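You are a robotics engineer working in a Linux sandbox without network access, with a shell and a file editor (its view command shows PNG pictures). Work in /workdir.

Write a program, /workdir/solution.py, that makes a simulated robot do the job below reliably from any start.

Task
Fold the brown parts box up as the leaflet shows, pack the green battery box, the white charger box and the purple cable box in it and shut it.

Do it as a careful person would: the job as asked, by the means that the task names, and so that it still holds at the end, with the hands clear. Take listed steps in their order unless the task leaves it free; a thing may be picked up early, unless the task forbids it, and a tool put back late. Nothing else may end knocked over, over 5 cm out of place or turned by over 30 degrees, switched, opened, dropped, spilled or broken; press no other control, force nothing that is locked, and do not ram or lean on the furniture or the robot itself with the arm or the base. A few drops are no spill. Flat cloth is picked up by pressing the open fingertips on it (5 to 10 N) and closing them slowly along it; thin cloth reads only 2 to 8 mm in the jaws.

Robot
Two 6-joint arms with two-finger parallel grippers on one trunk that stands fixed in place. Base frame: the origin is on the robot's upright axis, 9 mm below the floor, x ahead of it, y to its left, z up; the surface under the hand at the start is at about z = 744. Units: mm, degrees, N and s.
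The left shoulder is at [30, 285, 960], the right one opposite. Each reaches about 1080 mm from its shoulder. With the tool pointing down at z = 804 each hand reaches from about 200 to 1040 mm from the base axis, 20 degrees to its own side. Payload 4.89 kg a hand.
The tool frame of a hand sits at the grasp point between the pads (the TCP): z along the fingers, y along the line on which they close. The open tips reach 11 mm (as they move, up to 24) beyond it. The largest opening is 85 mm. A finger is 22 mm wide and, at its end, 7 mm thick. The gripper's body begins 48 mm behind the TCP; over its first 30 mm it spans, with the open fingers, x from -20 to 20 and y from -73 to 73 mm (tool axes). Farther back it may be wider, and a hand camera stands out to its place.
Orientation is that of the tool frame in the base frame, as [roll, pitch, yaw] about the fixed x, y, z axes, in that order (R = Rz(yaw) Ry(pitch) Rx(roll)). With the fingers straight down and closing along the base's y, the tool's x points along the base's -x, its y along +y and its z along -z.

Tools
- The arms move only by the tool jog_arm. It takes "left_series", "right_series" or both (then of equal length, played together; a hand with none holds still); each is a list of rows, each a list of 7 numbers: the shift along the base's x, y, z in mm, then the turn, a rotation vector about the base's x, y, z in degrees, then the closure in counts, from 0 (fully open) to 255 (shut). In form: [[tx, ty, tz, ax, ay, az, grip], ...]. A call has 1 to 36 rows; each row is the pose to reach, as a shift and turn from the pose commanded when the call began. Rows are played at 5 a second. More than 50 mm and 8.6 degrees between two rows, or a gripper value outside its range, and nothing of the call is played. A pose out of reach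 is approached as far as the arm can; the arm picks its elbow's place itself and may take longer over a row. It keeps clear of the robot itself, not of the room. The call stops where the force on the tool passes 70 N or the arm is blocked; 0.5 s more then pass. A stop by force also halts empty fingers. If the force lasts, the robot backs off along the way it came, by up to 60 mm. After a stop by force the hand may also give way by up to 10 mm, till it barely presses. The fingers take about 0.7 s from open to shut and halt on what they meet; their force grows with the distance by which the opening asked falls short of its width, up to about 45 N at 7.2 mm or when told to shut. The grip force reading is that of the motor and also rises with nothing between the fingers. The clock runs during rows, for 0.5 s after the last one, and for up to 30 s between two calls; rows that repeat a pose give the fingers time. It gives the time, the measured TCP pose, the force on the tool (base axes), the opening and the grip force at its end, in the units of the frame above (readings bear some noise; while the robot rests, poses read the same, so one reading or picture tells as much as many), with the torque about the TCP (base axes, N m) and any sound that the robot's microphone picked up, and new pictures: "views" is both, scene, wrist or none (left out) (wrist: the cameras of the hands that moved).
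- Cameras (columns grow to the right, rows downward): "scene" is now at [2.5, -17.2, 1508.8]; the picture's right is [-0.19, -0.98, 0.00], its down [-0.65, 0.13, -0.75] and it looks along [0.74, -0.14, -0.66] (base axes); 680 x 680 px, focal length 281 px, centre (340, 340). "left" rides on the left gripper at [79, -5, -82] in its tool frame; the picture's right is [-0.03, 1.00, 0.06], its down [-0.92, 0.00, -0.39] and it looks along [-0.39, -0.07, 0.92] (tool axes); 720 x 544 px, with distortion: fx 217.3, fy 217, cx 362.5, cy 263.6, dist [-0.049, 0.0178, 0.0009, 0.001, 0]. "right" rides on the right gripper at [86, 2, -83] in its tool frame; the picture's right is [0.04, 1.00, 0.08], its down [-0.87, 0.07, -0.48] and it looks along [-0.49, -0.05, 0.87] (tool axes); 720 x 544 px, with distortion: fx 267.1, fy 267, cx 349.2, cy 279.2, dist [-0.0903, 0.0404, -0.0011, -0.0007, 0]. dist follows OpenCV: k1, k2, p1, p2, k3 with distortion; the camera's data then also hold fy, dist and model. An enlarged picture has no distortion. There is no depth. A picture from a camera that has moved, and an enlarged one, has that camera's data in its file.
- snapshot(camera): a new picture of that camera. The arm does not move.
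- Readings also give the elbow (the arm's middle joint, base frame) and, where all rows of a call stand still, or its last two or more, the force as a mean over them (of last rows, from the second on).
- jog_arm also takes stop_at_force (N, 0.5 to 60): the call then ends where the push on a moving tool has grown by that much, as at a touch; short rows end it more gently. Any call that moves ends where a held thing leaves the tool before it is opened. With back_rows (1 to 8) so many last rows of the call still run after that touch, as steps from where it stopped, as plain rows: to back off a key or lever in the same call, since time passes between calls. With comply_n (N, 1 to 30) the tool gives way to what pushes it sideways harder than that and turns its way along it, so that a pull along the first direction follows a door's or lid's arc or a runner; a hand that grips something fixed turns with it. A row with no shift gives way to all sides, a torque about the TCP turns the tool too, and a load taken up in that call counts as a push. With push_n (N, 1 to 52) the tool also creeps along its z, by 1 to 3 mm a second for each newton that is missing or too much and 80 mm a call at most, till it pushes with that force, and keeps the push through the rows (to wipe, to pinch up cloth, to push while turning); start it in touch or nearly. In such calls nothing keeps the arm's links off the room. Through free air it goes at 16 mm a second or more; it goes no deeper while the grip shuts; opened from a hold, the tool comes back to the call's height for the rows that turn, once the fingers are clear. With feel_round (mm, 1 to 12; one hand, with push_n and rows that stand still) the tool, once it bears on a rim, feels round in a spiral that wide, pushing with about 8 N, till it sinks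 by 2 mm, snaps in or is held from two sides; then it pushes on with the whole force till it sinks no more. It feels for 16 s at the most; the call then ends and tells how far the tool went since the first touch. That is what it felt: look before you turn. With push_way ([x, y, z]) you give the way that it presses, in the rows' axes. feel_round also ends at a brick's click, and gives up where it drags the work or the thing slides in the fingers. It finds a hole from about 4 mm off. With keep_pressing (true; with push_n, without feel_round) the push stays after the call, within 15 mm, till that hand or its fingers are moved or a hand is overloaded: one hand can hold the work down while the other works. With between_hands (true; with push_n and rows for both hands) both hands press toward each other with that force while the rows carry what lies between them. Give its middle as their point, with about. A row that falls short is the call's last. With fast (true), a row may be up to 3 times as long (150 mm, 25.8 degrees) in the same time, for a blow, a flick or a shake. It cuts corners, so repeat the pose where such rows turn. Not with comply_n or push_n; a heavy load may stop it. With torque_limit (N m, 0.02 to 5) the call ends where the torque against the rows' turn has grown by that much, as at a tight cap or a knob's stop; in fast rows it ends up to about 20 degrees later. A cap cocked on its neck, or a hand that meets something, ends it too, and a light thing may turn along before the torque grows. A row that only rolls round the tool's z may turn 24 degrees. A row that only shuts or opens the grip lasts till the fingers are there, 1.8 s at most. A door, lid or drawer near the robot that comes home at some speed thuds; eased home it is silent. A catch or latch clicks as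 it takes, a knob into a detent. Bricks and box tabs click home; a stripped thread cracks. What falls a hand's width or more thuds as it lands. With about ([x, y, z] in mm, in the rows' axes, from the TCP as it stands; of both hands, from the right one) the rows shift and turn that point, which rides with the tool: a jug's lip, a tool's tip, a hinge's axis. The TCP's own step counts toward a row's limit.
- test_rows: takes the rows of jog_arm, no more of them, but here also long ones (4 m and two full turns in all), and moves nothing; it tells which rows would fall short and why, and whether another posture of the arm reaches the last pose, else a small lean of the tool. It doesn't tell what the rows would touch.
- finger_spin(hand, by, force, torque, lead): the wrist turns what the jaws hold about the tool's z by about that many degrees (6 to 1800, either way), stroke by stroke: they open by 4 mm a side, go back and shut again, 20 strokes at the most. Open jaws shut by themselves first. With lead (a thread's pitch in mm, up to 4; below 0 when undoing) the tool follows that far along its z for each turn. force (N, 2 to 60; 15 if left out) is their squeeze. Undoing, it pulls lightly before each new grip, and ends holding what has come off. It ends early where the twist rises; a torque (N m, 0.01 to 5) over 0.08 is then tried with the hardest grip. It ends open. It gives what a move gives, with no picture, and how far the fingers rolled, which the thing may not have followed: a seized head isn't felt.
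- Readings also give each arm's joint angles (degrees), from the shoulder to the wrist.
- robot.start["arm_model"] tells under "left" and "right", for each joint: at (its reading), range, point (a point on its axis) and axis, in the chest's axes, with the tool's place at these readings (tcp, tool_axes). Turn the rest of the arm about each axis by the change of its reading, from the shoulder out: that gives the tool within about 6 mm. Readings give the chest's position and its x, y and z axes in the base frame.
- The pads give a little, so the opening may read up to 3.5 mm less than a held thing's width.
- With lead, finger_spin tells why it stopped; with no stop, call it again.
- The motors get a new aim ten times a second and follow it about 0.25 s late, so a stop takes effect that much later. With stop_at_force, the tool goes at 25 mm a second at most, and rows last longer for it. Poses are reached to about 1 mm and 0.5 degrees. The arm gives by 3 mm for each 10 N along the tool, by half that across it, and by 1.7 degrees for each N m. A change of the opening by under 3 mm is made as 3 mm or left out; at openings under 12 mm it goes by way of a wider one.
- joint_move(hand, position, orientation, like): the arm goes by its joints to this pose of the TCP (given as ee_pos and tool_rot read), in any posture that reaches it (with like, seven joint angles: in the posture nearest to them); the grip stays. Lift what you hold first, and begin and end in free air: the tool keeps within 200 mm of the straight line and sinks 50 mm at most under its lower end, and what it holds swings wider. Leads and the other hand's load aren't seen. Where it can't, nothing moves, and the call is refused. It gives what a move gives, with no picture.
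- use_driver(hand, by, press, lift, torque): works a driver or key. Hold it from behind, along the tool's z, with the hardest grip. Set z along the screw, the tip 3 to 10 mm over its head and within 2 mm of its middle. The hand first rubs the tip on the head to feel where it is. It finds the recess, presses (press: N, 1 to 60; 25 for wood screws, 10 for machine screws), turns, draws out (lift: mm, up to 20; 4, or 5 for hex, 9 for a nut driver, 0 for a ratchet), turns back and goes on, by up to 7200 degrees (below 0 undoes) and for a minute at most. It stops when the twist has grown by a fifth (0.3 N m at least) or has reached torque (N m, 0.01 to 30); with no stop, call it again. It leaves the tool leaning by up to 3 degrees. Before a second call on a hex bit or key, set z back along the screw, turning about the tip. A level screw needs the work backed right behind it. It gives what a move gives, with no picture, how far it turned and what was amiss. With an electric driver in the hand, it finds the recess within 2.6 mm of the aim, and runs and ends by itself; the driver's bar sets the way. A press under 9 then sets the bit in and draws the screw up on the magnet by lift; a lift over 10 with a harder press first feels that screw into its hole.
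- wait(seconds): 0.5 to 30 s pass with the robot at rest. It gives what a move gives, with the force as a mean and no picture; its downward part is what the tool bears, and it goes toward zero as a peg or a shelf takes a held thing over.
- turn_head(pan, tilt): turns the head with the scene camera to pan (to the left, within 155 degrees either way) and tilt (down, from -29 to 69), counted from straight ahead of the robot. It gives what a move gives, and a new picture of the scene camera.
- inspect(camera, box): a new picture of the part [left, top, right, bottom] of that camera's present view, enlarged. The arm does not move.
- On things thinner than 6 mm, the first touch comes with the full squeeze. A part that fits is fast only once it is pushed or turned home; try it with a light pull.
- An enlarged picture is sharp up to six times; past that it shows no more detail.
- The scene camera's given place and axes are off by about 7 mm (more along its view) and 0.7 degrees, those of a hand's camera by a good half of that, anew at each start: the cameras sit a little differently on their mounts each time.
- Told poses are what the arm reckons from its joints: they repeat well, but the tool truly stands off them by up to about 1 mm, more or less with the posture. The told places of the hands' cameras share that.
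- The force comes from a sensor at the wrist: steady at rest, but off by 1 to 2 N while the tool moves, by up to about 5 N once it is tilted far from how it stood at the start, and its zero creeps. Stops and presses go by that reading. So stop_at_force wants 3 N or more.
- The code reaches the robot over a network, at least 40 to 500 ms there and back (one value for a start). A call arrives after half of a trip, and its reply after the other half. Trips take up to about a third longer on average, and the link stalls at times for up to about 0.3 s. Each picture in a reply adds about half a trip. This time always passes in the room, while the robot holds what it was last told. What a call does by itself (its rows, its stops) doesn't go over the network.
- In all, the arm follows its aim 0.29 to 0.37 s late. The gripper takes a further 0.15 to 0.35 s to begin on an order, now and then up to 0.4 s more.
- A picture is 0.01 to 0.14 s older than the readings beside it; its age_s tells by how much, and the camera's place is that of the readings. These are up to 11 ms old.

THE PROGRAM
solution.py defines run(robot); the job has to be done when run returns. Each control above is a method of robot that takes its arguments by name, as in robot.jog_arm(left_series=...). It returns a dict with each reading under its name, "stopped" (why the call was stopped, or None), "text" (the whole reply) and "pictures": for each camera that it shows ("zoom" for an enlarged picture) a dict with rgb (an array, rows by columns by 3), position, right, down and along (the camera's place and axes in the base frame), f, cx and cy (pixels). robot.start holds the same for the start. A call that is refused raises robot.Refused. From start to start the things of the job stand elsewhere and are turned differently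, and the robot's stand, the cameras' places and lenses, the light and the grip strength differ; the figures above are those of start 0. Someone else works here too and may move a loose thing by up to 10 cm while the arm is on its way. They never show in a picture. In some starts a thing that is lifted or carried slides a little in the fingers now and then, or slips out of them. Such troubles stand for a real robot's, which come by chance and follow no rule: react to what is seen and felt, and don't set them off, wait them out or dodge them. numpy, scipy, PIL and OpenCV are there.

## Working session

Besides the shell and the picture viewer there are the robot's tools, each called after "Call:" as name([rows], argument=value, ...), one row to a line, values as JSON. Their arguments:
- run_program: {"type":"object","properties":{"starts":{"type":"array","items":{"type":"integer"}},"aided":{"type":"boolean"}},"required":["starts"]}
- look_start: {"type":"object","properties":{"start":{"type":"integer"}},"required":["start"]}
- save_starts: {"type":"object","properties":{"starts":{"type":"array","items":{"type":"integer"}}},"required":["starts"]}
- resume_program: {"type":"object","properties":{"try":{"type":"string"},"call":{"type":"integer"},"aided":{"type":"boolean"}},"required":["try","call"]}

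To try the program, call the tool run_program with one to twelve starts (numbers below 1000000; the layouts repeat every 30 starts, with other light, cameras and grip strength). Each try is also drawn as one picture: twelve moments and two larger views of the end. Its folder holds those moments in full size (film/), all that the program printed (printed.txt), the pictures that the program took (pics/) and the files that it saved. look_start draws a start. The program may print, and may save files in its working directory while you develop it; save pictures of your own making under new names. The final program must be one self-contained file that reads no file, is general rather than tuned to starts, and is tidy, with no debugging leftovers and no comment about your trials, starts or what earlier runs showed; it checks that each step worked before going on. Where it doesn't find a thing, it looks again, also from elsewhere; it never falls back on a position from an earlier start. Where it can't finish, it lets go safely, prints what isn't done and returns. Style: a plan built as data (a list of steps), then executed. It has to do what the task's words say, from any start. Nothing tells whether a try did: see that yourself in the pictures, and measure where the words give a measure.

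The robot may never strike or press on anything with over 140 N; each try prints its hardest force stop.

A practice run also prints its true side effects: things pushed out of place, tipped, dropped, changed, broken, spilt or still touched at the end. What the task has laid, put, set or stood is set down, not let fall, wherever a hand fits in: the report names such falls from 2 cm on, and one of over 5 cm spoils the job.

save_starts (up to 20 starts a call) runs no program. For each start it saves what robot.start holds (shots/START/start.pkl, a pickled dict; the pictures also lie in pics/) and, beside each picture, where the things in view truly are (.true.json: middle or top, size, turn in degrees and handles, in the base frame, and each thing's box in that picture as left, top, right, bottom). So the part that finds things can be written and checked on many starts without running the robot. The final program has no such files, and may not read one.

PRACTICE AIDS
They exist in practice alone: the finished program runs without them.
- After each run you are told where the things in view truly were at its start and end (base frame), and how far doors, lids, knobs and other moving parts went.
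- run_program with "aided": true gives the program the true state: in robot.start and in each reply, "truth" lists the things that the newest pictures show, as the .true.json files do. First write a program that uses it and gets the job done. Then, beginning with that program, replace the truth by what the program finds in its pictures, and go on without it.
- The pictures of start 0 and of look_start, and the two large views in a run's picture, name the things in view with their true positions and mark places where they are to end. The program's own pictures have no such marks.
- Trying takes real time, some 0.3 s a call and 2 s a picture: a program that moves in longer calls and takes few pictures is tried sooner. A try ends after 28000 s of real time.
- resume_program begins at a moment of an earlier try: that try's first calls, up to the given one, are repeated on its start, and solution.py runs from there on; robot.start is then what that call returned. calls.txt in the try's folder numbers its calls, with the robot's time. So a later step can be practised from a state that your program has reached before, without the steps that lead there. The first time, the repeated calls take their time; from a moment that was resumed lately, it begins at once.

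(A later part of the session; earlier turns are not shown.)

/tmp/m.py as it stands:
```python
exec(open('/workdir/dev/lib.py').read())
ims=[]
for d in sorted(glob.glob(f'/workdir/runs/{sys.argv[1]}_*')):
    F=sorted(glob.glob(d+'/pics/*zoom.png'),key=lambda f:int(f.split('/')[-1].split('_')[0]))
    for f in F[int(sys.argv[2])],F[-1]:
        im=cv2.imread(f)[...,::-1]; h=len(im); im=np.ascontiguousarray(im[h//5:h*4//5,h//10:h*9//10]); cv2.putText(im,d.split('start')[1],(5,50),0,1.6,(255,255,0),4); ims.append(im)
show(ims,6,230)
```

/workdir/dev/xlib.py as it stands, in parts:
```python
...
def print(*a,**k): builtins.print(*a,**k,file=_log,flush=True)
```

Call:
run_program(starts=[206,173,181,236], aided=true)

```text
start 206: the program ran to its end; ended at 1457 s after 728 calls; force stops 0; side effects: none; picture: runs/060_start206/film.png
truly, at the start (base frame, mm): brown parts box middle [580.0, 494.0, 742.0], turned -123.0 degrees; green battery box middle [984.0, 190.0, 749.0], turned -98.0 degrees; brown parts box inside top [581.0, 493.0, 743.0], turned -123.0 degrees; white charger box middle [711.0, 199.0, 754.0], turned -164.0 degrees; purple cable box middle [505.0, 732.0, 750.0], turned 120.0 degrees; brown parts box wall top middle [467.0, 567.0, 742.0], turned to -0.0 degrees (shut 90.0, open 0.0); brown parts box inner wall middle [444.0, 582.0, 742.0], turned to -0.0 degrees (shut 90.0, open 0.0); brown parts box front wall middle [491.0, 551.0, 742.0], turned to -0.0 degrees (shut 90.0, open 0.0); brown parts box right front ear middle [422.0, 445.0, 742.0], turned to -0.0 degrees (shut 90.0, open 0.0); brown parts box right side middle [511.0, 387.0, 742.0], turned to 0.0 degrees (shut 90.0, open 0.0); brown parts box left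 front ear middle [559.0, 658.0, 742.0], turned to -0.0 degrees (shut 90.0, open 0.0); brown parts box left side middle [649.0, 600.0, 742.0], turned to 0.0 degrees (shut 90.0, open 0.0); brown parts box right back ear middle [599.0, 330.0, 742.0], turned to 0.0 degrees (shut 90.0, open 0.0); brown parts box right lid wing middle [693.0, 280.0, 742.0], turned to 0.0 degrees (shut 90.0, open 0.0); brown parts box back wall middle [669.0, 436.0, 742.0], turned to -0.0 degrees (shut 90.0, open 0.0)
truly, at the end (base frame, mm): brown parts box wall top middle [428.0, 623.0, 794.0], turned to 89.3 degrees (shut 90.0, open 0.0); brown parts box front wall middle [426.0, 624.0, 768.0], turned to 89.5 degrees (shut 90.0, open 0.0); brown parts box inner wall middle [430.0, 620.0, 769.0], turned to 89.9 degrees (shut 90.0, open 0.0); brown parts box lid flap middle [432.0, 618.0, 770.0], turned to 86.7 degrees (shut 90.0, open 0.0); brown parts box right lid wing middle [407.0, 498.0, 773.0], turned to 89.9 degrees (shut 90.0, open 0.0); brown parts box right side middle [402.0, 498.0, 768.0], turned to 89.3 degrees (shut 90.0, open 0.0); brown parts box lid middle [482.0, 560.0, 793.0], turned to 93.2 degrees (shut 90.0, open 0.0); brown parts box back wall middle [532.0, 504.0, 768.0], turned to 87.8 degrees (shut 90.0, open 0.0); brown parts box left side middle [555.0, 631.0, 768.0], turned to 89.3 degrees (shut 90.0, open 0.0); alcohol spray bottle middle [453.0, 981.0, 845.0], turned -121.0 degrees
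truly, parts that move: brown parts box wall top turns from 90 (shut) to 0 (open) degrees: -0 at the start, -0 to 110.5 on the way, 89.3 at the end; brown parts box inner wall turns from 90 (shut) to 0 (open) degrees: -0 at the start, -0 to 106.3 on the way, 89.9 at the end; brown parts box front wall turns from 90 (shut) to 0 (open) degrees: -0 at the start, -0 to 93.1 on the way, 89.5 at the end; brown parts box right front ear turns from 90 (shut) to 0 (open) degrees: -0 at the start, -17.9 to 138.8 on the way, 89.6 at the end; brown parts box right side turns from 90 (shut) to 0 (open) degrees: 0 at the start, 0 to 146.2 on the way, 89.3 at the end; brown parts box left front ear turns from 90 (shut) to 0 (open) degrees: -0 at the start, -26.8 to 136.6 on the way, 89.6 at the end; brown parts box left side turns from 90 (shut) to 0 (open) degrees: 0 at the start, 0 to 149.9 on the way, 89.3 at the end; brown parts box right back ear turns from 90 (shut) to 0 (open) degrees: 0 at the start, -17.9 to 171.6 on the way, 89.6 at the end

start 173: the program ran to its end; ended at 696 s after 419 calls; force stops 0; side effects: none; picture: runs/060_start173/film.png
truly, at the start (base frame, mm): brown parts box middle [756.0, 81.0, 738.0], turned -164.0 degrees; green battery box middle [854.0, 302.0, 746.0], turned 80.0 degrees; brown parts box inside top [756.0, 80.0, 739.0], turned -164.0 degrees; white charger box middle [994.0, -261.0, 750.0], turned 65.0 degrees; purple cable box middle [880.0, -343.0, 746.0], turned 71.0 degrees; brown parts box inner wall middle [710.0, 237.0, 738.0], turned to -0.0 degrees (shut 90.0, open 0.0); brown parts box wall top middle [718.0, 210.0, 738.0], turned to -0.0 degrees (shut 90.0, open 0.0); brown parts box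 right front ear middle [604.0, 147.0, 738.0], turned to -0.0 degrees (shut 90.0, open 0.0); brown parts box front wall middle [726.0, 183.0, 738.0], turned to -0.0 degrees (shut 90.0, open 0.0); brown parts box right lid wing middle [703.0, -155.0, 738.0], turned to 0.0 degrees (shut 90.0, open 0.0); brown parts box right side middle [634.0, 45.0, 738.0], turned to 0.0 degrees (shut 90.0, open 0.0); brown parts box left front ear middle [847.0, 219.0, 738.0], turned to -0.0 degrees (shut 90.0, open 0.0); brown parts box right back ear middle [664.0, -55.0, 738.0], turned to 0.0 degrees (shut 90.0, open 0.0); brown parts box left side middle [878.0, 117.0, 738.0], turned to 0.0 degrees (shut 90.0, open 0.0); brown parts box lid middle [815.0, -118.0, 738.0], turned to 0.0 degrees (shut 90.0, open 0.0); brown parts box lid flap middle [843.0, -212.0, 738.0], turned to 0.0 degrees (shut 90.0, open 0.0)
truly, at the end (base frame, mm): brown parts box wall top middle [680.0, 181.0, 790.0], turned to 88.5 degrees (shut 90.0, open 0.0); brown parts box front wall middle [680.0, 184.0, 764.0], turned to 89.5 degrees (shut 90.0, open 0.0); brown parts box inner wall middle [680.0, 178.0, 765.0], turned to 90.7 degrees (shut 90.0, open 0.0); brown parts box lid flap middle [681.0, 175.0, 766.0], turned to 86.8 degrees (shut 90.0, open 0.0); brown parts box right lid wing middle [596.0, 87.0, 769.0], turned to 89.5 degrees (shut 90.0, open 0.0); brown parts box right side middle [592.0, 89.0, 764.0], turned to 89.3 degrees (shut 90.0, open 0.0); brown parts box right back ear middle [632.0, 17.0, 764.0], turned to 89.6 degrees (shut 90.0, open 0.0); brown parts box lid middle [693.0, 99.0, 789.0], turned to 93.1 degrees (shut 90.0, open 0.0); brown parts box back wall middle [705.0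, 25.0, 764.0], turned to 87.7 degrees (shut 90.0, open 0.0); brown parts box left side middle [792.0, 121.0, 764.0], turned to 89.3 degrees (shut 90.0, open 0.0)
truly, parts that move: brown parts box inner wall turns from 90 (shut) to 0 (open) degrees: -0 at the start, -0 to 106.5 on the way, 90.7 at the end; brown parts box wall top turns from 90 (shut) to 0 (open) degrees: -0 at the start, -0 to 112.8 on the way, 88.5 at the end; brown parts box right front ear turns from 90 (shut) to 0 (open) degrees: -0 at the start, -20 to 138.3 on the way, 89.6 at the end; brown parts box front wall turns from 90 (shut) to 0 (open) degrees: -0 at the start, -0 to 95.2 on the way, 89.5 at the end; brown parts box right lid wing turns from 90 (shut) to 0 (open) degrees: 0 at the start, 0 to 169.4 on the way, 89.5 at the end; brown parts box right side turns from 90 (shut) to 0 (open) degrees: 0 at the start, 0 to 147.1 on the way, 89.3 at the end; brown parts box left front ear turns from 90 (shut) to 0 (open) degrees: -0 at the start, -27.1 to 140 on the way, 89.6 at the end; brown parts box right back ear turns from 90 (shut) to 0 (open) degrees: 0 at the start, -19.9 to 170.3 on the way, 89.6 at the end

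start 181: the program ran to its end; ended at 771 s after 422 calls; force stops 0; side effects: none; picture: runs/060_start181/film.png
truly, at the start (base frame, mm): brown parts box middle [811.0, -73.0, 737.0], turned 15.0 degrees; green battery box middle [726.0, 351.0, 745.0], turned 1.0 degrees; brown parts box inside top [810.0, -72.0, 738.0], turned 15.0 degrees; white charger box middle [967.0, -462.0, 747.0], turned -61.0 degrees; purple cable box middle [1070.0, -421.0, 745.0], turned 15.0 degrees; alcohol spray bottle middle [802.0, -573.0, 840.0], turned -19.0 degrees; brown parts box left front ear middle [717.0, -209.0, 737.0], turned to -0.0 degrees (shut 90.0, open 0.0); brown parts box left lid wing middle [641.0, 99.0, 737.0], turned to 0.0 degrees (shut 90.0, open 0.0); brown parts box inner wall middle [854.0, -229.0, 737.0], turned to -0.0 degrees (shut 90.0, open 0.0); brown parts box wall top middle [846.0, -203.0, 737.0], turned to -0.0 degrees (shut 90.0, open 0.0); brown parts box lid flap middle [730.0, 222.0, 737.0], turned to 0.0 degrees (shut 90.0, open 0.0); brown parts box front wall middle [839.0, -175.0, 737.0], turned to -0.0 degrees (shut 90.0, open 0.0); brown parts box lid middle [756.0, 127.0, 737.0], turned to 0.0 degrees (shut 90.0, open 0.0); brown parts box left side middle [688.0, -107.0, 737.0], turned to 0.0 degrees (shut 90.0, open 0.0); brown parts box left back ear middle [661.0, -5.0, 737.0], turned to 0.0 degrees (shut 90.0, open 0.0); brown parts box back wall middle [783.0, 29.0, 737.0], turned to -0.0 degrees (shut 90.0, open 0.0)
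truly, at the end (base frame, mm): brown parts box wall top middle [771.0, -123.0, 789.0], turned to 88.4 degrees (shut 90.0, open 0.0); brown parts box front wall middle [771.0, -125.0, 763.0], turned to 89.5 degrees (shut 90.0, open 0.0); brown parts box inner wall middle [772.0, -120.0, 763.0], turned to 90.8 degrees (shut 90.0, open 0.0); brown parts box lid flap middle [772.0, -116.0, 765.0], turned to 86.9 degrees (shut 90.0, open 0.0); brown parts box left lid wing middle [675.0, -42.0, 767.0], turned to 89.8 degrees (shut 90.0, open 0.0); brown parts box left side middle [671.0, -44.0, 763.0], turned to 89.3 degrees (shut 90.0, open 0.0); brown parts box left back ear middle [699.0, 33.0, 763.0], turned to 89.6 degrees (shut 90.0, open 0.0); brown parts box lid middle [772.0, -40.0, 788.0], turned to 93.0 degrees (shut 90.0, open 0.0); brown parts box back wall middle [773.0, 36.0, 763.0], turned to 87.7 degrees (shut 90.0, open 0.0); alcohol spray bottle middle [802.0, -573.0, 840.0], turned -19.0 degrees; brown parts box right lid wing middle [869.0, -44.0, 767.0], turned to 90.9 degrees (shut 90.0, open 0.0); brown parts box right side middle [874.0, -46.0, 763.0], turned to 89.3 degrees (shut 90.0, open 0.0)
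truly, parts that move: brown parts box left front ear turns from 90 (shut) to 0 (open) degrees: -0 at the start, -19.3 to 139.6 on the way, 89.6 at the end; brown parts box left lid wing turns from 90 (shut) to 0 (open) degrees: 0 at the start, 0 to 170.1 on the way, 89.8 at the end; brown parts box inner wall turns from 90 (shut) to 0 (open) degrees: -0 at the start, -0 to 106.1 on the way, 90.8 at the end; brown parts box wall top turns from 90 (shut) to 0 (open) degrees: -0 at the start, -0 to 113.3 on the way, 88.4 at the end; brown parts box lid flap turns from 90 (shut) to 0 (open) degrees: 0 at the start, 0 to 98.9 on the way, 86.9 at the end; brown parts box front wall turns from 90 (shut) to 0 (open) degrees: -0 at the start, -0 to 94.1 on the way, 89.5 at the end; brown parts box lid turns from 90 (shut) to 0 (open) degrees: 0 at the start, -1.9 to 93 on the way, 93 at the end; brown parts box left side turns from 90 (shut) to 0 (open) degrees: 0 at the start, 0 to 146.8 on the way, 89.3 at the end

start 236: the program ran to its end; ended at 1048 s after 666 calls; force stops 0; side effects: ob charger is still touched; picture: runs/060_start236/film.png
truly, at the start (base frame, mm): brown parts box middle [580.0, 494.0, 742.0], turned -123.0 degrees; green battery box middle [984.0, 190.0, 749.0], turned -98.0 degrees; brown parts box inside top [581.0, 493.0, 743.0], turned -123.0 degrees; white charger box middle [711.0, 199.0, 754.0], turned -164.0 degrees; purple cable box middle [505.0, 732.0, 750.0], turned 120.0 degrees; brown parts box front wall middle [491.0, 551.0, 742.0], turned to -0.0 degrees (shut 90.0, open 0.0); brown parts box wall top middle [467.0, 567.0, 742.0], turned to -0.0 degrees (shut 90.0, open 0.0); brown parts box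 left front ear middle [559.0, 658.0, 742.0], turned to -0.0 degrees (shut 90.0, open 0.0); brown parts box inner wall middle [444.0, 582.0, 742.0], turned to -0.0 degrees (shut 90.0, open 0.0); brown parts box left side middle [649.0, 600.0, 742.0], turned to 0.0 degrees (shut 90.0, open 0.0); brown parts box right front ear middle [422.0, 445.0, 742.0], turned to -0.0 degrees (shut 90.0, open 0.0); brown parts box right side middle [511.0, 387.0, 742.0], turned to 0.0 degrees (shut 90.0, open 0.0); brown parts box back wall middle [669.0, 436.0, 742.0], turned to -0.0 degrees (shut 90.0, open 0.0); brown parts box left back ear middle [737.0, 543.0, 742.0], turned to 0.0 degrees (shut 90.0, open 0.0); brown parts box right back ear middle [599.0, 330.0, 742.0], turned to 0.0 degrees (shut 90.0, open 0.0); brown parts box lid middle [754.0, 381.0, 742.0], turned to 0.0 degrees (shut 90.0, open 0.0)
truly, at the end (base frame, mm): brown parts box middle [487.0, 550.0, 742.0], turned -138.0 degrees; green battery box middle [527.0, 533.0, 751.0], turned -48.0 degrees; brown parts box inside top [488.0, 549.0, 743.0], turned -138.0 degrees; white charger box middle [216.0, 628.0, 950.0], turned -141.0 degrees; purple cable box middle [628.0, 704.0, 750.0], turned 129.0 degrees; brown parts box right lid wing middle [538.0, 348.0, 825.0], turned to 90.3 degrees (shut 90.0, open 0.0); brown parts box lid flap middle [662.0, 356.0, 864.0], turned to 50.2 degrees (shut 90.0, open 0.0); brown parts box lid middle [615.0, 408.0, 805.0], turned to -0.5 degrees (shut 90.0, open 0.0); brown parts box wall top middle [435.0, 608.0, 794.0], turned to 89.2 degrees (shut 90.0, open 0.0); brown parts box front wall middle [434.0, 610.0, 768.0], turned to 89.5 degrees (shut 90.0, open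 0.0); brown parts box inner wall middle [437.0, 606.0, 769.0], turned to 90.0 degrees (shut 90.0, open 0.0); brown parts box right side middle [412.0, 482.0, 768.0], turned to 89.2 degrees (shut 90.0, open 0.0); brown parts box right back ear middle [484.0, 443.0, 768.0], turned to 89.0 degrees (shut 90.0, open 0.0); brown parts box left lid wing middle [683.0, 478.0, 825.0], turned to 89.6 degrees (shut 90.0, open 0.0); brown parts box back wall middle [556.0, 474.0, 755.0], turned to 29.8 degrees (shut 90.0, open 0.0); brown parts box left back ear middle [594.0, 541.0, 768.0], turned to 88.7 degrees (shut 90.0, open 0.0)
truly, parts that move: brown parts box front wall turns from 90 (shut) to 0 (open) degrees: -0 at the start, -0 to 94 on the way, 89.5 at the end; brown parts box wall top turns from 90 (shut) to 0 (open) degrees: -0 at the start, -0 to 112.2 on the way, 89.2 at the end; brown parts box left front ear turns from 90 (shut) to 0 (open) degrees: -0 at the start, -27.7 to 137.2 on the way, 89.6 at the end; brown parts box inner wall turns from 90 (shut) to 0 (open) degrees: -0 at the start, -0 to 105.2 on the way, 90 at the end; brown parts box left side turns from 90 (shut) to 0 (open) degrees: 0 at the start, 0 to 150.2 on the way, 89.2 at the end; brown parts box right front ear turns from 90 (shut) to 0 (open) degrees: -0 at the start, -19.1 to 139.9 on the way, 89.6 at the end; brown parts box right side turns from 90 (shut) to 0 (open) degrees: 0 at the start, 0 to 146.6 on the way, 89.2 at the end; brown parts box back wall turns from 90 (shut) to 0 (open) degrees: -0 at the start, -0.2 to 90 on the way, 29.8 at the end
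```

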